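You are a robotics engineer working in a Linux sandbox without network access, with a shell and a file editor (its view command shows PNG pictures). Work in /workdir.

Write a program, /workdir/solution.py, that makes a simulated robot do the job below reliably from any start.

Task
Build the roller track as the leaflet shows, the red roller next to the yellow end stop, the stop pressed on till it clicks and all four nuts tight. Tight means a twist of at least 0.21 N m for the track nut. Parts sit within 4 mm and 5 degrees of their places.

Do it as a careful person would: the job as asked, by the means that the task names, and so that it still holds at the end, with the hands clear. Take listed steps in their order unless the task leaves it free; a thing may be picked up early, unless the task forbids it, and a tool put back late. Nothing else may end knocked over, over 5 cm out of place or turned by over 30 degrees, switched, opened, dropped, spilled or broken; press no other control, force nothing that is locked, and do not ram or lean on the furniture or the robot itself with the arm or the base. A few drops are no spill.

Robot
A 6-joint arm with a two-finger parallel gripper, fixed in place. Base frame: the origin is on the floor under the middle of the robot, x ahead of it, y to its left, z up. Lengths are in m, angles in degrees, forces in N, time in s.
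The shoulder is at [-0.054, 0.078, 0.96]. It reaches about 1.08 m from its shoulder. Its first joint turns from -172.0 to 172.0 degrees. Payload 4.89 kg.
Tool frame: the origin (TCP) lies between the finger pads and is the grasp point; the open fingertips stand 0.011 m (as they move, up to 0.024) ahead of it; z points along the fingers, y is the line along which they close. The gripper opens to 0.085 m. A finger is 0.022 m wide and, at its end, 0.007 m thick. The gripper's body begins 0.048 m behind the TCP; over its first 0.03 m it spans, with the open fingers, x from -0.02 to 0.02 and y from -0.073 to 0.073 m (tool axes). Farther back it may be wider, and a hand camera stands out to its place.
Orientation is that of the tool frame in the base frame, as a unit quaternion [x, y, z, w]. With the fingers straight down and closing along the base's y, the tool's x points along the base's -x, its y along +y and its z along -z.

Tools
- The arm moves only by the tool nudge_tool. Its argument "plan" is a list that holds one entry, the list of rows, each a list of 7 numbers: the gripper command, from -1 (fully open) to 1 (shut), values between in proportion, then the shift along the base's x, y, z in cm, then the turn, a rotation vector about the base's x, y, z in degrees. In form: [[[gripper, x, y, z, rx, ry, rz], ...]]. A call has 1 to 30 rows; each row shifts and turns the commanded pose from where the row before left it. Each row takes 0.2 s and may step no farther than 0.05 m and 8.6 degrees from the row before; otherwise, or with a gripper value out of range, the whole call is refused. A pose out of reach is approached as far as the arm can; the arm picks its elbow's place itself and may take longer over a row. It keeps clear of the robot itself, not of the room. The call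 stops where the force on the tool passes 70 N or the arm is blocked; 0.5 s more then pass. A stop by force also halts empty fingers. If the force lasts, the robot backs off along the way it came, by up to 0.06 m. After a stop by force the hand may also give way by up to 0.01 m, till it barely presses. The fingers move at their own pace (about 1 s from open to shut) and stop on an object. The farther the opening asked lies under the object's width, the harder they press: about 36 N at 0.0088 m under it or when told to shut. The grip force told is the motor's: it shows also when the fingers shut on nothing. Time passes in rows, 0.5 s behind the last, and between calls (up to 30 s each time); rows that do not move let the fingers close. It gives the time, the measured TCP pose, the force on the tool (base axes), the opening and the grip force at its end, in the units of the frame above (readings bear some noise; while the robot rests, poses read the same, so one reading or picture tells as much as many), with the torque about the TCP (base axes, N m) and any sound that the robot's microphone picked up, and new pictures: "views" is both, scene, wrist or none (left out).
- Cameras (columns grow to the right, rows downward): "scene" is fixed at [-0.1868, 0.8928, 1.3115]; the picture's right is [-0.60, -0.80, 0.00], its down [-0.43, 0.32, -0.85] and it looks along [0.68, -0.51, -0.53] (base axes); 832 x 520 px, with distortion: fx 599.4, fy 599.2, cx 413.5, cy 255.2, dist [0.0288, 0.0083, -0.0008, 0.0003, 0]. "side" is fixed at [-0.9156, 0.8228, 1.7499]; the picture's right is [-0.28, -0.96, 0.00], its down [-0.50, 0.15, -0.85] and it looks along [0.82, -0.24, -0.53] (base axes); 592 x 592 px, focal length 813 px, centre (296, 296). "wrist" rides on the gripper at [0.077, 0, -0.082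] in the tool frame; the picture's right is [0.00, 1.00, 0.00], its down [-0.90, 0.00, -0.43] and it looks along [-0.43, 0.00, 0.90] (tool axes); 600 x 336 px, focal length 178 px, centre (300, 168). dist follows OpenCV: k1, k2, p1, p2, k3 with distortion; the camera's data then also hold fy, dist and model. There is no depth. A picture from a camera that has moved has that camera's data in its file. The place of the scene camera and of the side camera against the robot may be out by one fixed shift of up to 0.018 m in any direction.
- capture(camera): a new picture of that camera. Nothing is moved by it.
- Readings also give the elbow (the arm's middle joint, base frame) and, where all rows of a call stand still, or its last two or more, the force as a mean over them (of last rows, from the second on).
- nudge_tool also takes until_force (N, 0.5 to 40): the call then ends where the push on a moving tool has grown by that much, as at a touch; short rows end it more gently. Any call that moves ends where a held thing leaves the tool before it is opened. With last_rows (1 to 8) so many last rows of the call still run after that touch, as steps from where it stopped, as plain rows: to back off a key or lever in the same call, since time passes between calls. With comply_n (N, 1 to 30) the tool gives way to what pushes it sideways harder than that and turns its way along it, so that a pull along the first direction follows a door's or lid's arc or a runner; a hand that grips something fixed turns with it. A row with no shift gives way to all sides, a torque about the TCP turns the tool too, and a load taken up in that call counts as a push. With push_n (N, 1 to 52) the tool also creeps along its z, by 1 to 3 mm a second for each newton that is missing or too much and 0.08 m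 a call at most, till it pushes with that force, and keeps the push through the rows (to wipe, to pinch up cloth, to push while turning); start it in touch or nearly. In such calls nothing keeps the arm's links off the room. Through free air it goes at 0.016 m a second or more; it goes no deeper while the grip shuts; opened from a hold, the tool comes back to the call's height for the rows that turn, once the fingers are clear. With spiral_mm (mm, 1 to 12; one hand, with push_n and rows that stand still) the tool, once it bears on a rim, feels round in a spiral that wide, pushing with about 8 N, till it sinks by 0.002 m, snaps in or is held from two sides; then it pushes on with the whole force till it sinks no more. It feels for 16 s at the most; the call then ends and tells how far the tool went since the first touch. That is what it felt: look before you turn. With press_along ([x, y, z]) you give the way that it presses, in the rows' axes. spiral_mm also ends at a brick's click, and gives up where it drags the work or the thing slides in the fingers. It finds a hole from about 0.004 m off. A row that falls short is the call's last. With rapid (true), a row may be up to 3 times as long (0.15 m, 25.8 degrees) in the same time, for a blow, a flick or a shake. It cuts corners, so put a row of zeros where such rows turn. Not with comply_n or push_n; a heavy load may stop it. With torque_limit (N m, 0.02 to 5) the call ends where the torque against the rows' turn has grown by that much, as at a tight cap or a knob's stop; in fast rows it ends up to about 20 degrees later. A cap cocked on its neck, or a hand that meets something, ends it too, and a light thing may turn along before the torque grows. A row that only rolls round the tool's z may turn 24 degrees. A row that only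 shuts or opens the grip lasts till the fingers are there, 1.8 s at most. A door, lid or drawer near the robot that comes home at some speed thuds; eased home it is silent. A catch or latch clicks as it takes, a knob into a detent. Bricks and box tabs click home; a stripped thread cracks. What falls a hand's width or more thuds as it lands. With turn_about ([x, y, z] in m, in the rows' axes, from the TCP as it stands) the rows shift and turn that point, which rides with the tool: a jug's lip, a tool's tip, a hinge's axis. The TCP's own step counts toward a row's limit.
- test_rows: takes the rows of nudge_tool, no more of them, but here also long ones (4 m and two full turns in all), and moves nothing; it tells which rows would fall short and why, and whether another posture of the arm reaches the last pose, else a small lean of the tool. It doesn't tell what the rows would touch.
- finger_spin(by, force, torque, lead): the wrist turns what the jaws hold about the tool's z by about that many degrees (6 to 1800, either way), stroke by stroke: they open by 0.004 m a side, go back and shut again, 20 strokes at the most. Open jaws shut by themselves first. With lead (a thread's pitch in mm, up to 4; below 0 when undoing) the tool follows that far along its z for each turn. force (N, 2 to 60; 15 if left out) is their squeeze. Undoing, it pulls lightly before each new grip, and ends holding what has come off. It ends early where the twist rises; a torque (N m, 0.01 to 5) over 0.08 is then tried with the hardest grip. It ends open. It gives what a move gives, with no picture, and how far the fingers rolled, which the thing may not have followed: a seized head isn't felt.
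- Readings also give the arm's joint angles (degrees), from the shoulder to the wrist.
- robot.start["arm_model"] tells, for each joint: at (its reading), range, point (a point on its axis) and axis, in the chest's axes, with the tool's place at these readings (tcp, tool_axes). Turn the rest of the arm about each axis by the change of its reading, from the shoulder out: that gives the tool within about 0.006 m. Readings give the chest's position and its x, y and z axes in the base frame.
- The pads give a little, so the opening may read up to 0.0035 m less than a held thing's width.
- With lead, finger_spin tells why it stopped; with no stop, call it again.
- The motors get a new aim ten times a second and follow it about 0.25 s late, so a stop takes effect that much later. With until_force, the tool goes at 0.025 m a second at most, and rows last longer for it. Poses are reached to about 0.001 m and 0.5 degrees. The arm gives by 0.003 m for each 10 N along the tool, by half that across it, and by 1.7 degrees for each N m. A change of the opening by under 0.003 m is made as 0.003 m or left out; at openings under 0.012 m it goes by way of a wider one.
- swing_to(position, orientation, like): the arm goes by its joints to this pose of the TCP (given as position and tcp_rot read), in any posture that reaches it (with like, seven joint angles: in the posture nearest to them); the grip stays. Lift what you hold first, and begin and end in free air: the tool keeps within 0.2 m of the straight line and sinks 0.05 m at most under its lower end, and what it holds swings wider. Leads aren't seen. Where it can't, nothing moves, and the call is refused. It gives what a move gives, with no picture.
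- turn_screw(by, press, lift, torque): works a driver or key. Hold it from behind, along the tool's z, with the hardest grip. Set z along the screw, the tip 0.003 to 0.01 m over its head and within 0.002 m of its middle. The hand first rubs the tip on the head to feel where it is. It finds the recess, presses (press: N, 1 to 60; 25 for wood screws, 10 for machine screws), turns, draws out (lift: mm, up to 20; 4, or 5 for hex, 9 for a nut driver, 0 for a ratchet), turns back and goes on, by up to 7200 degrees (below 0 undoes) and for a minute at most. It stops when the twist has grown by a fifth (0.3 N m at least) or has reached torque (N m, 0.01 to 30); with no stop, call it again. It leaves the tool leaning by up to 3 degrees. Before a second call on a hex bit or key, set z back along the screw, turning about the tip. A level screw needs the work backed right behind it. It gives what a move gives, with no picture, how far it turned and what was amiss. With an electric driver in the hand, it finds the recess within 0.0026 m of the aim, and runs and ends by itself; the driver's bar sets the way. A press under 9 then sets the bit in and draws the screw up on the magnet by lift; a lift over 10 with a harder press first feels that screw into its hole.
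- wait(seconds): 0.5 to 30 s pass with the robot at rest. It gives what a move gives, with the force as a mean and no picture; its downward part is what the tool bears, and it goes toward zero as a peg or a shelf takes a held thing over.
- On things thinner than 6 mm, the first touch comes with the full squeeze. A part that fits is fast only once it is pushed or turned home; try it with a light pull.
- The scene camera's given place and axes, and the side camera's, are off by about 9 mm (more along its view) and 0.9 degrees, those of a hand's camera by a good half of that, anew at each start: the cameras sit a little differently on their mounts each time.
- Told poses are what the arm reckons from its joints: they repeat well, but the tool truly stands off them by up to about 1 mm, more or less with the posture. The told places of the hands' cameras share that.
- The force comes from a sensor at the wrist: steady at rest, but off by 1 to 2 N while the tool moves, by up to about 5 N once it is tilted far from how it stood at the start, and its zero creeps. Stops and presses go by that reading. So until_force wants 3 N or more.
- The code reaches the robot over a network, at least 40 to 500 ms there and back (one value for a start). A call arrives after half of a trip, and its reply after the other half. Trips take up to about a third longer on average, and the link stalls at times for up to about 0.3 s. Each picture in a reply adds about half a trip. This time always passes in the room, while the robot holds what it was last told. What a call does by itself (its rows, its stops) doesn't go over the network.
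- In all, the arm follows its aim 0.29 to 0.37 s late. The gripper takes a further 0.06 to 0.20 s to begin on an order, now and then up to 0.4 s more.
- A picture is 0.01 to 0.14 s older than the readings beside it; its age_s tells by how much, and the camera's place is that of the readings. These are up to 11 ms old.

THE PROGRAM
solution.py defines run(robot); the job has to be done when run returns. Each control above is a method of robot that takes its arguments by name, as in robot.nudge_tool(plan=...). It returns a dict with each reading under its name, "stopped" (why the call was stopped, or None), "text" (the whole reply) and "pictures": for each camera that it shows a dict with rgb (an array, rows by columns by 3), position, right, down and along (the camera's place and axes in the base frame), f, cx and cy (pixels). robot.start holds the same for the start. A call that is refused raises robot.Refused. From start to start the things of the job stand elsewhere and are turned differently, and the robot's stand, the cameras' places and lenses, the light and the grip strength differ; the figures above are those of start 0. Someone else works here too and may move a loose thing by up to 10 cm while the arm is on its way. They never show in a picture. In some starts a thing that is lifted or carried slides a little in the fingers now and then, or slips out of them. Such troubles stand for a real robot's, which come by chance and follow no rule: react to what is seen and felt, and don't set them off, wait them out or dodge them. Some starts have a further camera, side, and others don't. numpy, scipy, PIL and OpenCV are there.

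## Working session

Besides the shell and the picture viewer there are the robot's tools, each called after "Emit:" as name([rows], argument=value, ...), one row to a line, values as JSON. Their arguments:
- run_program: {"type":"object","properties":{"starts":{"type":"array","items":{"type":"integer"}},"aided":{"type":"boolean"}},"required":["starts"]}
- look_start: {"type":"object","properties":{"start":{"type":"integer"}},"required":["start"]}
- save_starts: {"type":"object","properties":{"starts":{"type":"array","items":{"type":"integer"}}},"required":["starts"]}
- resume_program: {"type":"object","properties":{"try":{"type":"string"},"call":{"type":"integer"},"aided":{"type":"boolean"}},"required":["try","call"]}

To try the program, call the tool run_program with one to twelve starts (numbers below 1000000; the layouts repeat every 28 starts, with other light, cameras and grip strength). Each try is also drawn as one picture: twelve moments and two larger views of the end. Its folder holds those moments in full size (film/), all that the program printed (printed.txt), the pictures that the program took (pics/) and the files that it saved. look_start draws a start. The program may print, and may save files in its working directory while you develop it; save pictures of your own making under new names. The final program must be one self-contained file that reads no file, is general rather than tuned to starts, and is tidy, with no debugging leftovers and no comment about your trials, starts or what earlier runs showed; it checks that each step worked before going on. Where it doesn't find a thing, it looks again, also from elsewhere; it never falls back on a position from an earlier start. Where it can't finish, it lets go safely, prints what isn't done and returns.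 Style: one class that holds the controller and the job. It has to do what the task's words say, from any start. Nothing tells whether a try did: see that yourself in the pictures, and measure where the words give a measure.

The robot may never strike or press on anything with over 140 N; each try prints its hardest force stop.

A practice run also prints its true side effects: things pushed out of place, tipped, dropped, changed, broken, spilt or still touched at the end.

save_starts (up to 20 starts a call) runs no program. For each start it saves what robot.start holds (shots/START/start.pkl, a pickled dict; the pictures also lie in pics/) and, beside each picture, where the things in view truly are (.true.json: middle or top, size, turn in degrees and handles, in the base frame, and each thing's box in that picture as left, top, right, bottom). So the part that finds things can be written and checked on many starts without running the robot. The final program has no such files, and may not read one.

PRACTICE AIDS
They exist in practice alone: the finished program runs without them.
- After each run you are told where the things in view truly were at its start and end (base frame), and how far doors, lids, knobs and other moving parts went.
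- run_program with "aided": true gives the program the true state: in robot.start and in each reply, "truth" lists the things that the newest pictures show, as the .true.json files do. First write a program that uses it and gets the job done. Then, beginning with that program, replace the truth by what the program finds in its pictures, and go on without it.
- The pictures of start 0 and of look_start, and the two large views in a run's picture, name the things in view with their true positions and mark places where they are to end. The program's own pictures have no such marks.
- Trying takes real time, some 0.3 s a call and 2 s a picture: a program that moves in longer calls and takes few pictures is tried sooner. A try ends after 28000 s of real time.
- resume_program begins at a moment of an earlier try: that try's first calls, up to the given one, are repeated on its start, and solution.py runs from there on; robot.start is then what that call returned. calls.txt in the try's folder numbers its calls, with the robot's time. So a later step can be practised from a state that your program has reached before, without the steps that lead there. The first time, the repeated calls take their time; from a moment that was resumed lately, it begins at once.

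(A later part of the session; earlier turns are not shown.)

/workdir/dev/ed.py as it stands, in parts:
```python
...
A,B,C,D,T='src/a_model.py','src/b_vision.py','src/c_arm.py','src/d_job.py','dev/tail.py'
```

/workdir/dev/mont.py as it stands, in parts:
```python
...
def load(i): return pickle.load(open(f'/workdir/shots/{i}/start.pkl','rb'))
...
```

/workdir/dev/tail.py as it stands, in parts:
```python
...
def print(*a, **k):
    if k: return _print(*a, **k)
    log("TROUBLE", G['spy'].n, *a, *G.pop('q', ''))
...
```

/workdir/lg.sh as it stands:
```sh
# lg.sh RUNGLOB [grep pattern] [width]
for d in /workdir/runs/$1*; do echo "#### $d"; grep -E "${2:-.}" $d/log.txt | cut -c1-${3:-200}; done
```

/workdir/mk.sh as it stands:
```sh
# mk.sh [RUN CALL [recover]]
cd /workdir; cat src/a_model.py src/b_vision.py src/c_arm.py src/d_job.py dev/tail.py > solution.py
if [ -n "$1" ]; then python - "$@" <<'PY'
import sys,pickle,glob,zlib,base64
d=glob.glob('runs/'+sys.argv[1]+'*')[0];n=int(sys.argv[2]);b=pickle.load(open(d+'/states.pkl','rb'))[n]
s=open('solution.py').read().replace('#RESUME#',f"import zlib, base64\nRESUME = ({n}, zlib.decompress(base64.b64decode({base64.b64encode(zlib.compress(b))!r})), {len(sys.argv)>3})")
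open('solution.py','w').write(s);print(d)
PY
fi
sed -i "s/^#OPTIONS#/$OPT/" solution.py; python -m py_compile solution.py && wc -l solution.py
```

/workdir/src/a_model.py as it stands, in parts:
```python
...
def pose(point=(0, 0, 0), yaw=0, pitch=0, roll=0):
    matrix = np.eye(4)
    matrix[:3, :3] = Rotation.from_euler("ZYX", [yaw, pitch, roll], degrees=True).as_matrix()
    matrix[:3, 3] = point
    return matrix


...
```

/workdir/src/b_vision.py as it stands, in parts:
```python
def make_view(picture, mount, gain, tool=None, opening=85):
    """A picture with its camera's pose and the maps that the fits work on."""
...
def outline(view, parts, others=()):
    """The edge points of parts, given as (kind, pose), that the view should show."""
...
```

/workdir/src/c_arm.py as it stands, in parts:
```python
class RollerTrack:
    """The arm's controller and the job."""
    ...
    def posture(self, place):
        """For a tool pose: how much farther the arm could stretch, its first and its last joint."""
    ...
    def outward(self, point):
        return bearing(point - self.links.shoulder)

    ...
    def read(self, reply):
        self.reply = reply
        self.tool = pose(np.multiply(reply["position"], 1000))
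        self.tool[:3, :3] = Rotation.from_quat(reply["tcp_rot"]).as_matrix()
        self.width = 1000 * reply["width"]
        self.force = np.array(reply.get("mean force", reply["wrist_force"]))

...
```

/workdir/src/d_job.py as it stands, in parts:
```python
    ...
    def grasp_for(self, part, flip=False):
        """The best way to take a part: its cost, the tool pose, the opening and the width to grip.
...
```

```bash
cd /workdir && sed -n 330,610p src/d_job.py
```

```text
    def hand_over(self, point, heading):
        """The upright tool pose at a point, along a heading or against it, as suits the arm."""
        return min((hand(point, heading + turn) for turn in (0, 180)),
                   key=lambda place: abs(self.posture(place)[2]))

    def tool_for(self, seat, height):
        """The tool pose that has the held part a height over a seat on the bed."""
        return shifted(self.bed @ seat, height * Z) @ inv(self.held.grip)

    def height_over(self, seat):
        """How high the held part's higher end is over its seat."""
        half = SHAPES[self.held.kind].size[0] * 0.45 * X
        return apply(inv(self.bed @ seat) @ self.tool @ self.held.grip, [half, -half])[:, 2].max()

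    def hover(self, seat, height):
        """Hold the part over its seat, measuring both in one picture."""
        view = self.look(self.tool_for(seat, height))
        self.check_hold(view)
        self.track([view])

    def insert(self, seat):
        """Bring the held part to a seat and lower it in."""
        kind = self.held.kind
        entry = HANDLING[kind].entry
        if self.held.grip[2, 2] > 0:
            self.held.grip = self.held.grip @ pose(roll=180)
        seat = min((seat @ pose(yaw=yaw) for yaw in ((0,) if kind == "nut" else (0, 180))),
                   key=lambda seat: abs(self.posture(self.tool_for(seat, 0))[2])
                   + 500 * (not self.reaches(self.tool_for(seat, 60), 2)))
        self.travel(self.tool_for(seat, entry + 30))
        self.hover(seat, entry + 30)
        for x, y in ((0, 0), (0, 0), (1, 1), (-1, -1)):
            self.hover(seat, entry + 6)
            aim = seat @ pose((x, y, 0))
            self.settle(self.tool_for(aim, entry + 4))
            if self.lower(aim):
                return
            self.move(shifted(self.aim, (entry + 6 - min(self.height_over(seat), entry)) * Z))
        raise RuntimeError(f"the {kind} does not go in")

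    def lower(self, seat):
        """Lower the held part from just over the track. Tells whether it got down to its seat."""
        handling = HANDLING[self.held.kind]

        def down_to(height, force):
            middle = apply(inv(self.bed @ seat) @ self.tool @ self.held.grip, (0, 0, 0))
            self.feel(shifted(self.aim, min(0, height - middle[2]) * Z), force, 3)

        if self.held.kind == "nut":
            down_to(6, 4)
            if self.height_over(seat) > handling.slack:
                self.send([self.aim], 2, push_n=5, spiral_mm=5, press_along=[0, 0, -1])
                self.aim = self.tool
            return self.height_over(seat) < handling.slack + 1
        for height in handling.catches:
            down_to(height - 2, 4)
            self.wiggle()
            down_to(height - 10, 4)
            self.check_hold(self.look())
            if self.height_over(seat) > max(height - 3, handling.slack):
                return False
        for _ in range(2):
            down_to(-3, 6)
            self.check_hold(self.look())
            if self.height_over(seat) < handling.slack:
                return True
        return False

    def bed_in(self, seat):
        """Feel that both ends of a bar are down; rub one that is not, to get it over the shoulder."""
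        self.rise(110)
        self.grip(0)
        for x in (-112, 112):
            for size in (1.2, 1.6, 2, 2.4):
                if self.touch(apply(self.bed @ seat, (x, 0, 3))) < 3:
                    break
                self.wiggle(size)
            else:
                raise RuntimeError("the bar hangs on a stud")
            self.rise(100)

    def tighten(self, tips):
        """Run the nut between the fingertips down its stud, stroke by stroke, and pull it tight."""
        outward, width = self.outward(tips), SHAPES["nut"].size[1]

        def at(turn):
            return hand(tips + fingertip(width) * Z, outward + turn)

        def turn_to(end, opening, **options):
            """Work the fingers, then turn the hand. Tells whether it got to the end."""
            start = wrap(bearing(-self.aim[:3, 0]) - outward)
            turns = np.linspace(start, end, int(abs(end - start) / 24.5) + 2)[1:]
            self.opening = opening
            if self.send([self.aim, *map(at, turns)], rapid=True, **options):
                return True
            self.aim = self.tool
            return False

        self.grip(38)
        self.move(at(wrap(bearing(-self.aim[:3, 0]) - outward)))
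        for _ in range(10):
            tips[2] = max(tips[2] - 2, self.bed[2, 3] + 47)
            turn_to(120, 38)
            free = turn_to(-120, 0, torque_limit=0.2)
            if abs(self.width - width) > 1.5:
                raise RuntimeError("the nut is not on its stud")
            if not free:
                break
        tips[2] = self.bed[2, 3] + 47
        for torque in (0.36, 0.36, 0.36, 0.32, 0.28):
            turn_to(0, 38)
            self.read(self.robot.finger_spin(by=90, torque=torque, lead=1))
            self.aim = self.tool
            if "torque asked" in (self.reply["stopped"] or ""):
                return
        raise RuntimeError("the nut did not get tight")

    def press(self, seat):
        """Press the stop down with the shut fingertips till it clicks."""
        top = apply(self.bed @ seat, 31 * Z)
        self.rise(120)
        self.grip(0)
        if self.touch(top) > HANDLING["stop"].slack:
            raise RuntimeError("the stop is not on its pegs")
        for _ in range(14):
            if "heard" in self.reply["text"] or self.force[2] > 55:
                break
            if not self.send([shifted(self.aim, -2 * Z)], 2):
                self.aim = self.tool
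                break

    def confirm(self, kind, seat, goal):
        """See from a tool pose that a part sits in its seat, and count it as built in."""
        view = self.look(self.within_reach(goal))
        self.track([view], fresh=[(kind, self.bed @ seat)])
        place = self.bed @ seat
        fit = best_fit([view], [(kind, place)], place,
                       [(1, 1, 1, 0.2, 0.2, 0.3), (5, 5, 20, 1, 5, 2)], self.assembly())
        slack = 8 if kind == "bar" else 4.5
        if fit.quality < 0.35 or not self.sits_at((kind, fit.motion @ place), seat, slack):
            raise RuntimeError(f"the {kind} does not sit right")
        self.built.append((kind, seat))

    # ---- Making room ----

    def plan_pull(self):
        """The shift that brings the far studs within reach of the upright tool and meets the
        fewest things; the beds along its way; and the small things that are in that way."""
        studs = apply(self.bed, [(x, y, 130) for x, y in STUDS])
        plans = []
        for angle in range(-30, 31, 10):
            way, length = toward(bearing(self.front()[:3, 1]) + 180 + angle), 0
            while not all(self.reaches(hand(stud + length * way, self.outward(stud)), 14 if length else 8)
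                          for stud in studs):
                length += 4
            beds = [("bed", shifted(self.bed, share * length * way)) for share in (0.3, 0.6, 1)]
            blockers = [part for part in self.loose if gap(bulk(*part), beds)
                        < min(gap(bulk(*part), [("bed", self.bed)]) - 4, 16 if part[0] == "nut" else 26)]
            small = [part for part in blockers if part[0] in ("nut", "stop")]
            cost = 20 * len(blockers) - 19 * len(small) + length / 50 + abs(angle) / 60
            plans.append((cost, length * way, beds, small))
        return min(plans, key=lambda plan: plan[0])[1:]

    def make_room(self, kind):
        """Take other parts off the track. While it is bare but for its rails, and the arm can't
        reach all studs, clear the way and pull it nearer."""
        for _ in range(12):
            pull, beds, blockers = self.plan_pull() if len(self.built) in (2, 3) else (0 * Z, [], [])
            blockers += [part for part in self.loose if part[0] != kind and self.on_track(part)]
            if blockers:
                self.take(min(blockers, key=lambda part: self.grasp_for(part)[0] - 5 * (part[0] == "stop")))
                askew = self.held.askew
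                self.set_aside(avoid=beds)
                if askew:
                    self.loose.pop()
                    self.survey()
            elif pull.any():
                self.pull_bed(pull)
            else:
                return
        raise RuntimeError("the bed could not be drawn within reach")

    def pull_bed(self, pull):
        def grasp(height):
            rail = self.bed @ self.built[1][1]
            return self.hand_over(apply(rail, (height - 3 + fingertip(20)) * Z), bearing(rail[:3, 0]))

        self.opening = 36
        self.travel(grasp(70))
        self.track([self.look(grasp(70))])
        self.move(grasp(28))
        if self.feel(grasp(0), 6, 6):
            raise RuntimeError("something is in the way to the rail")
        self.grip(0)
        before = self.tool
        self.send(self.line_to(shifted(self.aim, pull), 7), 1)
        self.aim = self.tool
        self.bed = shifted(self.bed, (self.tool - before)[:3, 3] * (1, 1, 0))
        self.grip(36)
        self.track([self.look(shifted(self.aim, 100 * Z))])

    # ---- The job ----

    def steps(self):
        """The leaflet's steps, each as the kind of part and its seat."""
        far = np.sign(self.bed[:3, 1] @ self.table[:3, 1]) * STUD_Y
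        return [
            *(("rail", pose((0, y, 23))) for y in (-far, far)),
            *(("roller", pose((x, 0, 32), 90)) for x in SLOTS[:-1]),
            ("red roller", pose((SLOTS[-1], 0, 32), 90)),
            *(("bar", pose((0, y, 41))) for y in (far, -far)),
            *(("nut", pose((*stud, 52), bearing(stud))) for stud in STUDS),
            ("stop", pose((PEG_X, 0, 39), 90))]

    def fit(self, kind, seat):
        """Build one part in. After a mishap it may lie in its seat already."""
        rest = [part for part in self.loose
                if part[0] != kind or not self.sits_at(part, seat, HANDLING[kind].slack)]
        if len(rest) < len(self.loose):
            self.loose, self.opening = rest, 40
            place = self.bed @ seat
            tips = place[:3, 3].copy()
            above = self.hand_over(tips + (SHAPES[kind].size[2] / 2 + 40) * Z, bearing(place[:3, 0]))
            self.travel(above)
            self.track([self.look(above)], fresh=[(kind, place)])
            tips = apply(self.bed @ seat, Z)
        else:
            self.make_room(kind)
            self.take(self.upright(kind))
            self.insert(seat)
            tips = apply(self.tool @ self.held.grip, -3 * Z)
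            if kind != "nut":
                self.let_go()
            self.held, above = None, self.aim
        if kind == "bar":
            self.bed_in(seat)
        elif kind == "nut":
            self.tighten(tips)
            above = shifted(self.aim, 25 * Z)
        elif kind == "stop":
            self.press(seat)
        if kind in ("bar", "nut", "stop"):
            self.rise(120)
            self.opening = 40
        self.confirm(kind, seat, shifted(above, 65 * Z))

    def free_the_hand(self):
        """Put back what is held, or else open the fingers off whatever is between them."""
        if self.held:
            self.put_down(self.held.home)
        elif self.width < 60 and self.opening < self.width + 4:
            self.grip(self.width + 10)

    def attempt(self, kind, seat):
        for tries in range(TRIES):
            try:
                if tries or not self.surveys:
                    self.free_the_hand()
                    self.survey([(kind, seat)])
                return self.fit(kind, seat)
            except RuntimeError as trouble:
                print(f"Fitting a {kind}: {trouble}.")
        raise RuntimeError(f"a {kind} is not in place")

    def build(self):
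        if self.table is None:
            self.find_bed()
            self.calibrate()
        for step in self.steps()[len(self.built) - 1:]:
            self.attempt(*step)
        self.rise(200)
```

```bash
cd /workdir && OPT="ONLY = [0, 14]" sh mk.sh
```

```text
1622 solution.py
```

Emit:
run_program(starts=[0,20,11,13], aided=true)

```text
start 0: the program ran to its end; ended at 283 s after 126 calls; force stops 0; side effects: none; picture: runs/019_start0/film.png
truly, at the start (base frame, m): track bed middle [0.651, 0.454, 0.769], turned -44.0 degrees; side rail middle [0.785, 0.285, 0.755], turned 49.0 degrees; keeper bar middle [0.857, 0.122, 0.755], turned 49.0 degrees; side rail middle [0.753, 0.184, 0.755], turned 45.0 degrees; keeper bar middle [0.899, 0.085, 0.755], turned 49.0 degrees; track roller middle [0.351, 0.632, 0.76], turned -53.0 degrees; track roller middle [0.377, 0.598, 0.76], turned -53.0 degrees; track roller middle [0.404, 0.564, 0.76], turned -53.0 degrees; track roller middle [0.273, 0.734, 0.76], turned -53.0 degrees; track roller middle [0.299, 0.7, 0.76], turned -53.0 degrees; brake roller middle [0.325, 0.666, 0.76], turned -53.0 degrees; track nut middle [0.442, 0.422, 0.748], turned -175.0 degrees; track nut middle [0.413, 0.367, 0.748], turned 21.0 degrees; track nut middle [0.507, 0.302, 0.748], turned -45.0 degrees; track nut middle [0.496, 0.401, 0.748], turned -24.0 degrees; end stop middle [0.594, 0.234, 0.749], turned 152.0 degrees
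truly, at the end (base frame, m): track bed middle [0.651, 0.454, 0.769], turned -44.0 degrees; side rail middle [0.59, 0.391, 0.763], turned -44.0 degrees; keeper bar middle [0.857, 0.122, 0.755], turned 49.0 degrees; side rail middle [0.753, 0.184, 0.755], turned 45.0 degrees; keeper bar middle [0.899, 0.085, 0.755], turned 49.0 degrees; track roller middle [0.351, 0.632, 0.76], turned -53.0 degrees; track roller middle [0.377, 0.598, 0.76], turned -53.0 degrees; track roller middle [0.404, 0.564, 0.76], turned -53.0 degrees; track roller middle [0.273, 0.734, 0.76], turned -53.0 degrees; track roller middle [0.299, 0.7, 0.76], turned -53.0 degrees; brake roller middle [0.325, 0.666, 0.76], turned -53.0 degrees; track nut middle [0.442, 0.422, 0.748], turned -175.0 degrees; track nut middle [0.413, 0.367, 0.748], turned 21.0 degrees; track nut middle [0.507, 0.302, 0.748], turned -45.0 degrees; track nut middle [0.496, 0.401, 0.748], turned -24.0 degrees; end stop middle [0.753, 0.357, 0.779], turned -44.0 degrees

start 20: the program ran to its end; ended at 331 s after 140 calls; force stops 0; side effects: none; picture: runs/019_start20/film.png
truly, at the start (base frame, m): track bed middle [0.923, -0.216, 0.769], turned 92.0 degrees; side rail middle [0.849, -0.41, 0.755], turned -3.0 degrees; keeper bar middle [0.871, -0.543, 0.755], turned -8.0 degrees; side rail middle [0.825, -0.468, 0.755], turned 2.0 degrees; keeper bar middle [0.863, -0.599, 0.755], turned -8.0 degrees; track roller middle [0.901, 0.137, 0.76], turned -124.0 degrees; track roller middle [0.877, 0.101, 0.76], turned -124.0 degrees; track roller middle [0.853, 0.066, 0.76], turned -124.0 degrees; track roller middle [0.972, 0.245, 0.76], turned -124.0 degrees; track roller middle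 [0.948, 0.209, 0.76], turned -124.0 degrees; brake roller middle [0.925, 0.173, 0.76], turned -124.0 degrees; track nut middle [0.755, -0.061, 0.748], turned -68.0 degrees; track nut middle [0.695, 0.031, 0.748], turned -171.0 degrees; track nut middle [0.717, -0.11, 0.748], turned -176.0 degrees; track nut middle [0.717, -0.213, 0.748], turned -15.0 degrees; end stop middle [0.773, -0.29, 0.771], turned 2.0 degrees
truly, at the end (base frame, m): track bed middle [0.8, -0.219, 0.769], turned 92.0 degrees; side rail middle [0.711, -0.222, 0.763], turned -88.0 degrees; keeper bar middle [0.871, -0.543, 0.755], turned -8.0 degrees; side rail middle [0.825, -0.468, 0.755], turned 2.0 degrees; keeper bar middle [0.863, -0.599, 0.755], turned -8.0 degrees; track roller middle [0.901, 0.137, 0.76], turned -124.0 degrees; track roller middle [0.877, 0.101, 0.76], turned -124.0 degrees; track roller middle [0.853, 0.066, 0.76], turned -124.0 degrees; track roller middle [0.972, 0.245, 0.76], turned -124.0 degrees; track roller middle [0.948, 0.209, 0.76], turned -124.0 degrees; brake roller middle [0.925, 0.173, 0.76], turned -124.0 degrees; track nut middle [0.813, 0.013, 0.748], turned -46.0 degrees; track nut middle [0.695, 0.031, 0.748], turned -171.0 degrees; track nut middle [0.757, 0.019, 0.748], turned -155.0 degrees; track nut middle [0.675, 0.089, 0.748], turned 13.0 degrees; end stop middle [0.795, -0.078, 0.779], turned 92.0 degrees

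start 11: the program ran to its end; ended at 744 s after 367 calls; force stops 0; side effects: none; picture: runs/019_start11/film.png
truly, at the start (base frame, m): track bed middle [0.901, -0.15, 0.769], turned -93.0 degrees; side rail middle [0.891, -0.366, 0.755], turned -4.0 degrees; keeper bar middle [0.951, -0.502, 0.755], turned -18.0 degrees; side rail middle [0.871, -0.417, 0.755], turned 1.0 degrees; keeper bar middle [0.934, -0.556, 0.755], turned -18.0 degrees; track roller middle [0.913, 0.175, 0.76], turned -90.0 degrees; track roller middle [0.913, 0.132, 0.76], turned -90.0 degrees; track roller middle [0.913, 0.089, 0.76], turned -90.0 degrees; track roller middle [0.913, 0.304, 0.76], turned -90.0 degrees; track roller middle [0.913, 0.261, 0.76], turned -90.0 degrees; brake roller middle [0.913, 0.218, 0.76], turned -90.0 degrees; track nut middle [0.729, -0.051, 0.748], turned -75.0 degrees; track nut middle [0.687, 0.062, 0.748], turned 42.0 degrees; track nut middle [0.743, 0.003, 0.748], turned -46.0 degrees; track nut middle [0.719, -0.142, 0.748], turned -118.0 degrees; end stop middle [0.701, -0.261, 0.749], turned -25.0 degrees
truly, at the end (base frame, m): track bed middle [0.836, -0.146, 0.769], turned -93.0 degrees; side rail middle [0.747, -0.141, 0.763], turned -93.0 degrees; keeper bar middle [0.951, -0.502, 0.755], turned -18.0 degrees; side rail middle [0.871, -0.417, 0.755], turned 1.0 degrees; keeper bar middle [0.934, -0.556, 0.755], turned -18.0 degrees; track roller middle [0.913, 0.175, 0.76], turned -90.0 degrees; track roller middle [0.913, 0.132, 0.76], turned -90.0 degrees; track roller middle [0.913, 0.089, 0.76], turned -90.0 degrees; track roller middle [0.913, 0.304, 0.76], turned -90.0 degrees; track roller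 middle [0.913, 0.261, 0.76], turned -90.0 degrees; brake roller middle [0.913, 0.218, 0.76], turned -90.0 degrees; track nut middle [0.683, 0.127, 0.748], turned -44.0 degrees; track nut middle [0.687, 0.062, 0.748], turned 42.0 degrees; track nut middle [0.78, 0.138, 0.748], turned -15.0 degrees; track nut middle [0.738, 0.1, 0.748], turned -90.0 degrees; end stop middle [0.829, -0.287, 0.779], turned 87.0 degrees

start 13: the program ran to its end; ended at 582 s after 263 calls; force stops 0; side effects: none; picture: runs/019_start13/film.png
truly, at the start (base frame, m): track bed middle [0.63, 0.58, 0.769], turned 138.0 degrees; side rail middle [0.765, 0.409, 0.755], turned -135.0 degrees; keeper bar middle [0.812, 0.269, 0.755], turned 55.0 degrees; side rail middle [0.794, 0.344, 0.755], turned 46.0 degrees; keeper bar middle [0.857, 0.237, 0.755], turned 55.0 degrees; track roller middle [0.401, 0.83, 0.76], turned -62.0 degrees; track roller middle [0.421, 0.792, 0.76], turned -62.0 degrees; track roller middle [0.441, 0.754, 0.76], turned -62.0 degrees; track roller middle [0.34, 0.944, 0.76], turned -62.0 degrees; track roller middle [0.36, 0.906, 0.76], turned -62.0 degrees; brake roller middle [0.38, 0.868, 0.76], turned -62.0 degrees; track nut middle [0.311, 0.591, 0.748], turned -136.0 degrees; track nut middle [0.51, 0.443, 0.748], turned -119.0 degrees; track nut middle [0.42, 0.481, 0.748], turned 63.0 degrees; track nut middle [0.492, 0.387, 0.748], turned 62.0 degrees; end stop middle [0.572, 0.344, 0.749], turned 35.0 degrees
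truly, at the end (base frame, m): track bed middle [0.621, 0.571, 0.769], turned 137.0 degrees; side rail middle [0.561, 0.506, 0.763], turned 137.0 degrees; keeper bar middle [0.812, 0.269, 0.755], turned 55.0 degrees; side rail middle [0.794, 0.344, 0.755], turned 46.0 degrees; keeper bar middle [0.857, 0.237, 0.755], turned 55.0 degrees; track roller middle [0.401, 0.83, 0.76], turned -62.0 degrees; track roller middle [0.421, 0.792, 0.76], turned -62.0 degrees; track roller middle [0.441, 0.754, 0.76], turned -62.0 degrees; track roller middle [0.34, 0.944, 0.76], turned -62.0 degrees; track roller middle [0.36, 0.906, 0.76], turned -62.0 degrees; brake roller middle [0.38, 0.868, 0.76], turned -62.0 degrees; track nut middle [0.311, 0.591, 0.748], turned -136.0 degrees; track nut middle [0.51, 0.443, 0.748], turned -119.0 degrees; track nut middle [0.42, 0.481, 0.748], turned 63.0 degrees; track nut middle [0.492, 0.387, 0.748], turned 62.0 degrees; end stop middle [0.518, 0.666, 0.779], turned 137.0 degrees
```

```bash
cd /workdir && sh lg.sh 019 . 260
```

```text
#### /workdir/runs/019_start0
mount [-0.2 1.9 1.5 -0.3 -0.2 -0.1] bed [650.0 454.3 739.8 -43.8 0.0 0.0] miss 0.225 7
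== 9 attempt rail 28.3
== 9 free_the_hand  28.3
14 survey 68s missing [] new rail [214 -29 16 93 0 0] rail [261 -125 16 89 0 0] roller [-468 -61 21 81 0 0] roller [-425 -66 21 81 0 0] bar [379 -98 15 93 0 0] bar [435 -95 15 93 0 0] nut [-129 -167 9 -174 0 0] nut [-75 -145 9 -163 0 0] nut [1 -209 9 39 0 0] n
20 take rail 20.1 35.6 32 [-0.0 0.0 -21.4 0.0 0.2 -0.0] si1.00
   !! 21 stopped in row 2: the held thing left the tool; the commande []
TROUBLE 21 Fitting a rail: it slipped out of the fingers.
== 21 free_the_hand  84.2
28 survey 9s missing [] new roller [-339 -81 22 81 0 0] rail [211 -30 16 94 0 0] tr.89
34 take rail 20.1 35.6 32 [-0.1 0.0 -21.3 0.0 -0.0 0.0] si1.00
44 settle [-0.4 -88.1 77.1 0.2 0.0 -0.3] ch.78 tr.94 ch.78 tr.96
54 lower True [-0.6 -87.7 24.1 0.1 0.2 -0.2] [0.2 0.1 -2.4] ch.78 ch.77 ch.77
57 confirm rail 160.1 tr.94 co.75
== 57 attempt stop 160.1
63 take stop 62.0 35.2 80 [-8.0 0.0 -32.8 -180.0 55.0 90.0] si.99
70 put_down [528.1 -208.3 42.0 128.9 89.9 74.3] ch.74
73 find_holes [527.5 -208.8 41.8 121.2 89.9 -112.8] si1.00
79 take stop 18.2 35.7 30 [11.5 0.0 -39.1 -0.0 34.8 -0.0] si.82
86 put_down [527.7 -208.2 31.0 -35.4 0.1 -0.1] ch.37 ch.45[2.0 -0.0 -8.8 0.0 8.2]
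89 find_holes [515.1 -200.0 30.8 -35.3 0.1 -0.1] si1.00[-3.4 14.7 -0.2 0.1 -0.1]
95 take stop 18.2 35.9 30 [-0.1 0.0 -36.7 0.0 -0.1 0.0] si1.00
100 settle [140.7 0.3 65.6 90.2 0.1 -0.2] ch.68 tr.74 ch.76 tr.79
104 lower False [140.9 0.2 59.9 90.0 0.1 -0.0] [0.8 -0.7 -0.1] ch.84
107 settle [140.8 0.1 65.4 90.0 0.1 0.1] ch.92 tr.84
113 lower True [141.6 0.0 40.4 90.0 0.1 -0.0] [0.9 -0.7 1.1] ch.80 ch.74
118 settle 
119 touch 0.6
   !! 123  ['heard: snap']
123 press [-2.6 -2.0 14.3] [141.6 0.0 93.9]
125 confirm stop 282.2 tr.60 co.76
DONE
#### /workdir/runs/019_start11
mount [3.4 1.5 -6.9 -0.0 -0.1 -0.2] bed [901.1 -149.7 739.4 -93.1 0.0 0.0] miss 0.242 7
== 9 attempt rail 29.6
== 9 free_the_hand  29.6
14 survey 56s missing [] new rail [216 2 15 89 0 0] rail [268 -14 15 94 0 0] roller [-239 -2 21 93 0 0] roller [-325 -7 21 93 0 0] roller [-282 -5 21 93 0 0] roller [-411 -11 21 93 0 0] roller [-454 -14 21 93 0 0] red roller [-368 -8 21 93 0 0] bar [404 56 15 
20 take rail 20.1 43.5 32 [0.3 0.0 -21.4 0.0 0.0 -0.0] si1.00
27 settle [0.4 -87.9 77.3 0.3 -0.2 0.1] ch.96 tr.94 ch1.00 tr.95
37 lower True [-0.5 -88.2 23.6 0.2 0.0 0.1] [0.1 0.1 -2.6] ch1.00 ch.96 ch.96
40 confirm rail 119.4 tr.94 co.75
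== 40 attempt stop 119.4
TROUBLE 44 Fitting a stop: something is in the way to the stop. si1.00
== 44 free_the_hand  126.4
50 survey 12s missing [] new stop [180 -186 10 160 0 90] tr.72
56 take stop 62.1 42.4 80 [0.5 0.0 -14.1 -180.0 -0.1 90.0] si1.00
63 put_down [368.1 -176.0 9.0 159.8 0.0 89.9] ch1.00
70 take nut 27.5 43.9 40 [-0.5 0.0 -21.1 0.0 -0.1 0.0] si.68
77 put_down [-240.2 -175.1 8.0 176.9 0.1 0.0] ch.54
84 take nut 28.1 43.9 40 [-0.3 0.0 -21.5 0.0 0.1 0.0] si.71
91 put_down [-264.3 -231.8 8.0 -84.7 0.2 -0.0] ch.57
98 take nut 28.1 44.0 40 [0.4 0.0 -20.6 0.0 -0.3 0.0] si.72
105 put_down [-280.1 -136.3 8.0 144.4 0.4 0.0] ch.57
114 pull_bed [-72.0 4.0 0.0] [836.3 -145.8 740.0 -92.9] tr.73 tr.69
120 take stop 62.1 42.8 80 [0.0 0.0 -14.5 -180.0 -0.0 90.0] si1.00
127 put_down [367.6 -175.4 9.0 159.9 0.1 89.9] ch1.00
134 take stop 62.1 43.3 80 [0.3 0.0 -13.9 -180.0 0.1 90.0] si1.00
141 put_down [367.5 -175.5 9.0 159.9 0.3 89.8] ch.93
148 take stop 62.1 42.8 80 [-0.2 0.0 -14.1 -180.0 0.1 90.0] si1.00
155 put_down [368.3 -176.2 9.0 159.9 0.1 90.0] ch1.00
162 take stop 62.1 43.0 80 [-0.1 0.0 -13.9 -180.0 0.1 90.0] si1.00
169 put_down [368.0 -176.2 9.0 159.9 0.1 90.0] ch1.00
176 take stop 62.1 42.7 80 [0.1 0.0 -13.4 180.0 -0.0 90.0] si1.00
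183 put_down [368.0 -176.2 9.0 160.3 0.2 90.0] ch1.00
190 take stop 62.1 42.8 80 [-0.1 0.0 -14.2 180.0 0.0 90.0] si1.00
197 put_down [368.0 -175.9 9.0 159.9 -0.3 89.9] ch1.00
204 take stop 62.1 42.0 80 [-0.2 0.0 -13.6 180.0 0.1 90.0] si1.00
211 put_down [368.3 -175.1 9.0 159.9 0.1 90.0] ch.93
218 take stop 62.1 42.7 80 [-0.2 0.0 -13.4 -180.0 0.1 90.0] si1.00
225 put_down [368.2 -175.4 9.0 159.9 0.1 89.9] ch1.00
TROUBLE 225 Fitting a stop: the stop could not be turned upright.
== 225 free_the_hand  428.2
231 survey 4s missing [] new  tr.78
237 take stop 62.1 42.5 80 [0.2 0.0 -13.9 -180.0 -0.1 90.0] si1.00
244 put_down [-352.1 -191.7 9.0 -143.8 0.4 89.9] ch1.00[0.2 0.4 -5.9 0.0 0.0]
251 take stop 62.1 42.5 80 [-7.7 0.0 -32.8 180.0 54.9 90.0] si.72
258 put_down [-352.0 -191.8 42.0 28.2 89.7 -97.4] ch.73
261 find_holes [-353.9 -191.1 41.9 28.7 89.7 -97.1] si.91[0.8 1.9 -0.1 0.2 0.0]
267 take stop 18.0 43.9 30 [-0.2 0.0 -47.4 180.0 89.9 180.0] si.94
274 put_down [-351.8 -191.9 42.0 -21.5 89.9 -57.5] ch1.00
277 find_holes [-352.6 -192.5 41.8 -33.4 90.0 -69.2] si1.00
TROUBLE 279 Fitting a stop: the stop is not where it was seen. si.34[-2.3 3.3 -0.1 0.8 -0.0]
== 279 free_the_hand  537.8
286 survey 5s missing [] new  tr.72
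288 find_holes [-352.9 -192.7 42.7 -55.1 90.0 -90.8] si.94
TROUBLE 290 Fitting a stop: the stop is not where it was seen. si.35[-5.7 8.1 -0.0 1.0 -0.0]
== 290 free_the_hand  573.0
297 survey 5s missing [] new  tr.75
299 find_holes [-352.7 -192.6 42.7 -53.8 90.0 -89.8] si.94
TROUBLE 301 Fitting a stop: the stop is not where it was seen. si.37
== 301 free_the_hand  610.4
308 survey 5s missing [] new  tr.72
310 find_holes [-353.0 -192.9 42.7 89.9 90.0 53.9] si1.00
316 take stop 18.0 43.4 30 [12.7 0.0 -38.6 -0.0 34.9 0.0] si.68
323 put_down [-456.3 -176.1 31.0 42.6 0.0 -0.3] ch.51
326 find_holes [-457.0 -175.8 30.8 42.9 0.0 -0.2] si.92
332 take stop 18.0 43.3 30 [0.3 0.0 -36.9 0.0 0.2 0.0] si.99
337 settle [140.5 -0.0 65.1 89.9 -0.0 -0.1] ch.94 tr.84 ch.94 tr.84
341 lower False [140.8 0.3 59.3 90.0 0.0 0.2] [0.8 -0.6 0.2] ch.88
345 settle [141.1 0.3 65.2 90.0 0.1 -0.3] ch.94 tr.84
351 lower True [141.5 0.6 39.5 90.0 -0.3 -0.5] [1.5 -1.1 0.4] ch.85 ch.75
356 settle 
357 touch 0.3
   !! 364  ['heard: snap']
364 press [-4.8 2.5 25.1] [141.1 0.4 93.2]
366 confirm stop 742.6 tr.68 co.74
DONE
#### /workdir/runs/019_start13
mount [-4.1 -1.3 -13.9 0.1 -0.5 -0.2] bed [630.6 579.7 739.9 137.5 0.0 0.0] miss 0.358 7
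== 9 attempt rail 31.6
== 9 free_the_hand  31.6
14 survey 62s missing [] new rail [215 -35 16 87 0 0] rail [281 -65 16 88 0 0] roller [-257 -2 21 70 0 0] roller [-460 70 21 70 0 0] roller [-338 27 22 71 0 0] roller [-298 13 21 70 0 0] red roller [-379 42 20 70 0 0] bar [344 -108 16 97 0 0] bar [400 -101 16 
20 take rail 20.0 30.3 32 [-0.1 0.0 -21.9 -0.0 -0.0 -0.0] si.84
27 settle [-0.1 87.4 77.4 -179.8 0.0 0.1] ch.96 tr.94 ch.96 tr.95
37 lower True [0.8 87.9 24.4 -179.9 0.0 -0.0] [0.1 -0.1 -2.3] ch.77 ch.91 ch1.00
40 confirm rail 130.0 tr.67 co.68[1.0 0.3 2.4 0.1 -0.3]
== 40 attempt stop 130.0
48 pull_bed [-14.0 -15.0 0.0] [621.8 569.8 740.4 137.3] tr.52 tr.56
54 take stop 62.1 29.6 80 [-8.0 0.0 -32.9 -180.0 55.0 90.0] si.63
61 put_down [504.7 -159.7 42.0 19.2 89.8 -46.6] ch.62
64 find_holes [504.5 -158.9 42.0 23.5 89.8 -42.2] si1.00
70 take stop 17.9 29.7 30 [0.5 0.0 -47.0 -0.0 89.8 -0.0] si.93
77 put_down [504.0 -159.6 42.0 102.8 89.7 127.1] ch.90
80 find_holes [504.5 -159.4 42.0 105.8 89.7 129.7] si.75
86 take stop 17.9 30.5 30 [-0.4 0.0 -46.9 -0.0 90.0 -0.0] si1.00
93 put_down [504.5 -160.3 42.0 -55.7 89.8 -31.3] ch.91
96 find_holes [504.0 -160.4 42.1 -52.5 89.8 -28.4] si.65
102 take stop 17.9 30.1 30 [0.1 0.0 -47.0 0.0 89.9 0.0] si1.00
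109 put_down [504.2 -160.2 42.0 33.3 89.9 57.2] ch.95
112 find_holes [504.1 -159.9 42.0 30.2 89.9 53.8] si.83
118 take stop 17.9 29.7 30 [0.1 0.0 -47.4 -0.0 89.9 -0.0] si.99
125 put_down [504.2 -160.0 42.0 -99.7 89.9 -75.4] ch.95
128 find_holes [503.8 -159.8 42.0 -95.5 89.9 -71.7] si.81
134 take stop 17.9 30.1 30 [-0.1 0.0 -47.2 0.0 89.9 0.0] si1.00
141 put_down [504.2 -159.9 42.0 -25.4 89.9 -1.0] ch.93
144 find_holes [504.1 -160.1 42.1 -31.2 89.8 -6.8] si.82
150 take stop 17.9 29.4 30 [-0.2 0.0 -46.7 180.0 90.0 180.0] si1.00
157 put_down [504.3 -159.3 42.0 146.7 90.0 171.0] ch.83
160 find_holes [504.7 -159.6 42.0 -151.2 90.0 -127.2] si.88
166 take stop 17.9 30.0 30 [-0.0 0.0 -47.2 0.0 89.7 0.0] si1.00
173 put_down [504.3 -160.0 42.0 -14.1 89.8 10.3] ch.87
TROUBLE 173 Fitting a stop: the stop could not be turned upright.
== 173 free_the_hand  364.8
180 survey 6s missing [] new roller [-420 56 20 70 0 0] tr.64
182 find_holes [502.0 -158.6 42.9 -11.5 89.8 12.7] si.65[0.5 1.8 -0.1 -0.0 -0.0]
189 take stop 17.9 30.0 30 [-0.5 0.0 -47.7 180.0 89.7 180.0] si.99[0.7 -1.5 -0.0 -0.3 -0.0] si.94
   !! 193 stopped in row 5: the held thing left the tool; the commande []
TROUBLE 193 Fitting a stop: it slipped out of the fingers.
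== 193 free_the_hand  423.9
200 survey 9s missing [] new stop [-410 -143 9 4 0 90] tr.67
206 take stop 62.1 29.2 80 [-7.3 0.0 -32.8 180.0 55.2 90.0] si.86
213 put_down [-527.6 -175.3 42.0 -104.5 89.8 112.1] ch.70[-2.8 0.1 -2.7 -0.0 -8.3]
216 find_holes [-530.4 -179.4 42.1 -102.7 89.9 -66.5] si.97[-4.9 -1.1 0.1 0.4 -0.0]
222 take stop 17.9 29.9 30 [11.9 0.0 -38.8 0.0 35.2 0.0] si.75
229 put_down [-527.7 -176.5 31.0 53.0 -0.2 0.0] ch.59
232 find_holes [-528.0 -176.3 30.9 53.1 -0.2 0.1] si.88
238 take stop 17.9 29.5 30 [0.0 0.0 -36.9 -0.0 0.1 0.0] si1.00
244 settle [141.2 0.3 65.4 -89.9 0.1 0.0] ch.64 tr.73 ch.89[0.1 0.2 -2.8 -0.0 -0.3] tr.68
250 lower True [141.2 -0.4 39.1 -89.8 -0.1 -0.0] [0.1 0.8 0.4] ch.83 ch.74
255 settle 
256 touch 0.4
   !! 260  ['heard: snap']
260 press [-3.1 -2.2 13.8] [141.2 -0.2 93.0]
262 confirm stop 580.3 tr.63 co.83
DONE
#### /workdir/runs/019_start20
mount [1.1 -5.4 0.6 -0.3 -0.3 0.1] bed [923.9 -214.9 740.3 91.8 0.0 0.0] miss 0.231 7
== 9 attempt rail 31.5
== 9 free_the_hand  31.5
14 survey 67s missing [] new rail [191 -80 16 85 0 0] rail [248 -106 16 90 0 0] roller [-461 62 21 55 0 0] roller [-425 38 21 55 0 0] roller [-283 -61 21 55 0 0] bar [325 -62 15 80 0 0] bar [380 -73 15 80 0 0] nut [-9 -207 8 84 0 0] nut [-253 -221 9 -167 0 0] 
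20 take rail 20.0 36.7 32 [-0.4 0.0 -21.2 0.0 -0.3 -0.0] si1.00
27 settle [0.1 87.9 77.1 -179.9 -0.0 0.0] ch.99 tr.96 ch1.00 tr.97
37 lower True [-0.1 87.8 24.2 -179.9 0.0 0.0] [0.3 0.1 -2.7] ch1.00 ch.98 ch.97
40 confirm rail 132.8 tr.96 co.77
== 40 attempt stop 132.8
46 take stop 18.1 36.3 30 [0.3 0.0 -36.1 0.0 -0.1 0.0] si1.00
53 put_down [-359.2 -208.4 31.0 25.4 -0.1 -0.3] ch1.00
60 take nut 27.8 36.7 40 [-0.1 0.0 -20.4 0.0 -0.2 0.0] si.68
67 put_down [-239.8 -159.8 8.0 53.1 0.0 -0.0] ch.55
74 take nut 27.4 36.8 40 [-0.4 0.0 -20.8 0.0 -0.2 0.0] si.71
81 put_down [-231.6 -103.5 8.0 135.5 0.3 0.0] ch.68
88 take nut 28.1 36.1 40 [-0.3 0.0 -21.0 0.0 0.1 0.0] si.64
95 put_down [-312.2 -239.6 8.0 -83.8 0.0 0.0] ch.60
104 pull_bed [-132.0 -4.0 0.0] [800.2 -218.3 740.6 92.0] tr.72 tr.72
106 find_holes [-359.6 -208.3 30.8 25.7 -0.1 -0.2] si.95
112 take stop 18.1 37.3 30 [0.6 0.0 -36.0 0.0 -0.0 -0.0] si1.00
117 settle [140.7 -0.7 64.7 -90.1 -0.1 0.0] ch.95 tr.78 ch.92 tr.70
123 lower True [141.3 -0.8 40.0 -90.1 -0.4 0.2] [1.3 0.7 0.6] ch.84 ch.72
129 settle 
130 touch 0.3
   !! 137  ['heard: snap']
137 press [-5.9 1.0 26.9] [140.9 -0.1 93.3]
139 confirm stop 329.6 tr.64 co.76
DONE
```

```bash
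cd /workdir && cat dev/lib.py dev/ed.py dev/vf.py dev/mont.py; cat > dev/off.py <<'EOF'
# offline helpers: load the sources and saved states
import pickle,glob,json,sys,time
from PIL import Image
exec(''.join(open('/workdir/src/'+n+'.py').read() for n in ('a_model','b_vision','c_arm','d_job')))
np.set_printoptions(suppress=True, linewidth=220)
def show(T): return np.r_[T[:3, 3], Rotation.from_matrix(T[:3, :3]).as_euler("ZYX", degrees=True)].round(1)
def rundir(r): return glob.glob('/workdir/runs/'+r+'*')[0] if not r.startswith('/') else r
def job(blob):
    j=RollerTrack.__new__(RollerTrack); j.room=None; vars(j).update(pickle.loads(blob)); return j
def state(r,n): return job(pickle.load(open(rundir(r)+'/states.pkl','rb'))[n])
_idx={}
def picture(r,told):
    d=rundir(r)
    if d not in _idx: _idx[d]=[(f,json.load(open(f))) for f in sorted(glob.glob(d+'/pics/*wrist.json'))]
    c=[(norm(np.multiply(m['position'],1000)-told[:3,3])+100*norm(m['along']-told[:3,2]),f,m) for f,m in _idx[d]]
    return sorted(c,key=lambda x:x[0])
def view_of(r,info,k=0):
    c=picture(r,info['told']); c=[x for x in c if x[0]<c[0][0]+0.02]
    if len(c)>1:
        c.sort(key=lambda x:abs(int(x[1].split('/')[-1].split('_')[0])-info['n']))
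    _,f,m=c[0]; p=dict(m); p['rgb']=np.array(Image.open(f[:-5]+'.png').convert('RGB'))
    v=make_view(p,info['mount'],info['gain'],info['tool'],info['width']); v.file=f; return v
def draw(v,parts,others=(),scale=2,col=(255,0,255),im=None):
    if im is None: im=cv2.resize(v.rgb.clip(0,255).astype(np.uint8),None,fx=scale,fy=scale,interpolation=cv2.INTER_CUBIC)
    for p in outline(v,parts,others).pixels: cv2.circle(im,tuple(int(x) for x in ((p+.5)*scale).round()),1,col,-1)
    return im
def sheet(ims,cols,path):
    while len(ims)%cols: ims.append(ims[0]*0)
    Image.fromarray(np.vstack([np.hstack(ims[i:i+cols]) for i in range(0,len(ims),cols)])).save(path)
EOF
cat > /tmp/t.py <<'EOF'
exec(open('/workdir/dev/off.py').read())
j=state('019_start13',173)
part=[p for p in j.loose if p[0]=='stop'][0]
print(part[1][:3,3], j.outward(part[1][:3,3]), norm((part[1][:3,3]-j.links.shoulder)[:2]), j.links)
for yaw in range(0,360,30):
    pl=pose(part[1][:3,3],j.outward(part[1][:3,3])+yaw,90)
    p=('stop',pl); j.loose=[q for q in j.loose if q[0]!='stop']+[p]
    c,tool,o,w=j.grasp_for(p,True)
    print(yaw,round(c,1),None if tool is None else np.round(j.posture(tool)))
EOF
python /tmp/t.py; ls runs/019_start13/pics | head -8; cat runs/019_start13/pics/000_wrist.json
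```

```text
import sys,json,glob,time,pickle
exec(open('/workdir/src/a_model.py').read()+open('/workdir/src/b_vision.py').read())
CAM=np.eye(4);CAM[:3,:3]=np.transpose([[0,1,0],[-.9031,0,-.4295],[-.4295,0,.9031]]);CAM[:3,3]=77,0,-81.5
def loadpic(f):
    j=json.load(open(f[:-4]+'.json')); j['rgb']=cv2.imread(f)[:,:,::-1].copy(); return j
def loadview(f,mount=np.eye(4),gain=1,opening=85):
    p=loadpic(f) if isinstance(f,str) else f
    v=make_view(p,mount,gain)
    return make_view(p,mount,gain,v.told@inv(CAM),opening) if p['rgb'].shape[0]==336 else v
def draw(v,groups,sc=1.5,others=()):
    im=v.rgb.clip(0,255).astype(np.uint8);im[v.hidden]=(im[v.hidden]*.7+[40,0,40]).astype(np.uint8)
    im=cv2.resize(im,None,fx=sc,fy=sc,interpolation=cv2.INTER_CUBIC)
    for parts,txt in groups:
        e=outline(v,parts,others)
        for p,s in zip(e.pixels,e.sharp): cv2.circle(im,tuple(((p+.5)*sc-.5).round().astype(int).tolist()),1,(0,255,0) if s else (255,0,0),-1)
        c=project(v,parts[0][1][:3,3]).clip(0,2000)*sc;cv2.putText(im,txt,tuple(c.astype(int).tolist()),0,.5,(0,255,255),1)
    return im
def tile(ims,out,cols=2):
    ims=list(ims);h=max(i.shape[0] for i in ims);w=max(i.shape[1] for i in ims)
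    ims=[np.pad(i,((0,h-i.shape[0]),(0,w-i.shape[1]),(0,0))) for i in ims]
    while len(ims)%cols: ims.append(0*ims[0])
    cv2.imwrite(out,np.vstack([np.hstack(ims[i:i+cols]) for i in range(0,len(ims),cols)])[:,:,::-1])
def show(T): return np.r_[T[:3,3],Rotation.from_matrix(T[:3,:3]).as_euler('ZYX',degrees=True)].round(2)
np.set_printoptions(suppress=True,linewidth=200)
def sub(f,a,b,n=1):
    s=open(f).read(); assert s.count(a)==n,(f,a,s.count(a)); open(f,'w').write(s.replace(a,b))
def between(f,a,b,new):
    s=open(f).read(); i=s.index(a); k=s.index(b,i) if b else len(s); open(f,'w').write(s[:i]+new+s[k:])
A,B,C,D,T='src/a_model.py','src/b_vision.py','src/c_arm.py','src/d_job.py','dev/tail.py'
"""vf.py RUN [scale cols] call[:who] ...  draws logged fits"""
sys=__import__('sys');sys.path.insert(0,'/workdir/dev')
from lib import *
def pics(d):
    return [(f,np.array(json.load(open(f[:-4]+'.json'))['position'])*1000) for f in sorted(glob.glob(d+'/pics/*wrist.png'))]
def view_of(d,F,P):
    c=[f for f,p in P if norm(p-F['told'][:3,3])<1e-3]
    f=min(c,key=lambda f:abs(int(f.split('/')[-1].split('_')[0])-F['n']))
    return make_view(loadpic(f),inv(F['told'])@F['camera'],F['gain'],F['tool'],F['width'])
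if __name__=='__main__':
    d=glob.glob('/workdir/runs/'+sys.argv[1]+'*')[0];sc=float(sys.argv[2]);cols=int(sys.argv[3])
    FS=pickle.load(open(d+'/fits.pkl','rb'));P=pics(d);ims=[]
    for a in sys.argv[4:]:
        n,*w=a.split(':');n=max(F['n'] for F in FS if F['n']<=int(n))
        fs=[F for F in FS if F['n']==n and (not w or F['who'].startswith(w[0]))]
        v=view_of(d,[F for F in FS if F['n']==n][0],P)
        best={}
        for F in fs:
            if F['who'] not in best or F['quality']>best[F['who']]['quality']+.05: best[F['who']]=F
        im=v.rgb.clip(0,255).astype('u1');im=cv2.resize(im,None,fx=sc,fy=sc,interpolation=cv2.INTER_CUBIC)
        for i,F in enumerate(best.values()):
            e=outline(v,[(k,F['motion']@p) for k,p in F['parts']],F['others']);m=measure(v,e,1.5)
            for p,s,x in zip(e.pixels,e.sharp,m): cv2.circle(im,tuple(((p+.5)*sc-.5).round().astype(int).tolist()),1,((0,255,0) if abs(x)<.9 else (255,0,0)) if s else (255,255,0),-1)
            cv2.putText(im,f"{n} {F['who']} {F['quality']:.2f}",(5,20+20*i),0,.6,(0,255,255),2)
        ims.append(im)
    tile(ims,'/workdir/v/a.png',cols)
import pickle,sys,numpy as np,cv2
def load(i): return pickle.load(open(f'/workdir/shots/{i}/start.pkl','rb'))
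if __name__=='__main__':
  for b in range(0,28,6):
    ims=[]
    for i in range(b,min(28,b+6)):
        s=load(i); im=s['pictures']['scene']['rgb'] if 'pictures' in s else s['scene']['rgb']
        im=cv2.resize(im,(832,520)) if im.shape[:2]!=(520,832) else im.copy()
        cv2.putText(im,str(i),(10,30),0,1,(255,255,0),2)
        ims.append(im)
    while len(ims)<6: ims.append(np.zeros_like(ims[0]))
    m=np.vstack([np.hstack(ims[k:k+2]) for k in (0,2,4)])
    cv2.imwrite(f'/workdir/v/m{b}.png',m[:,:,::-1])
[894.04060556 120.79206572 781.91138834] 8.240710350956187 842.7422232630908 namespace(shoulder=array([ 60. ,   0. , 960.1]), tool=np.float64(242.01135000000014), arm=np.float64(816.98143441925), aside=np.float64(134.03148484606652), wrist=np.float64(100.04069275203257))
0 inf None
30 inf None
60 inf None
90 1.7 [ 54.  14. -80.]
120 2.2 [ 155.   13. -130.]
150 2.5 [ 228.    6. -163.]
180 inf None
210 2.3 [242. -13. 144.]
240 1.9 [172. -17.  99.]
270 1.4 [ 41. -15.  53.]
300 inf None
330 inf None
000_scene.json
000_scene.png
000_side.json
000_side.png
000_wrist.json
000_wrist.png
002_wrist.json
002_wrist.png
{"position": [-0.056, 0.5804, 1.1136], "right": [0.0009, 1.0, -0.0009], "down": [0.9028, -0.0004, 0.4301], "along": [0.4301, -0.0012, -0.9028], "f": 177.5, "cx": 300.0, "cy": 168.0, "age_s": 0.023}
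```

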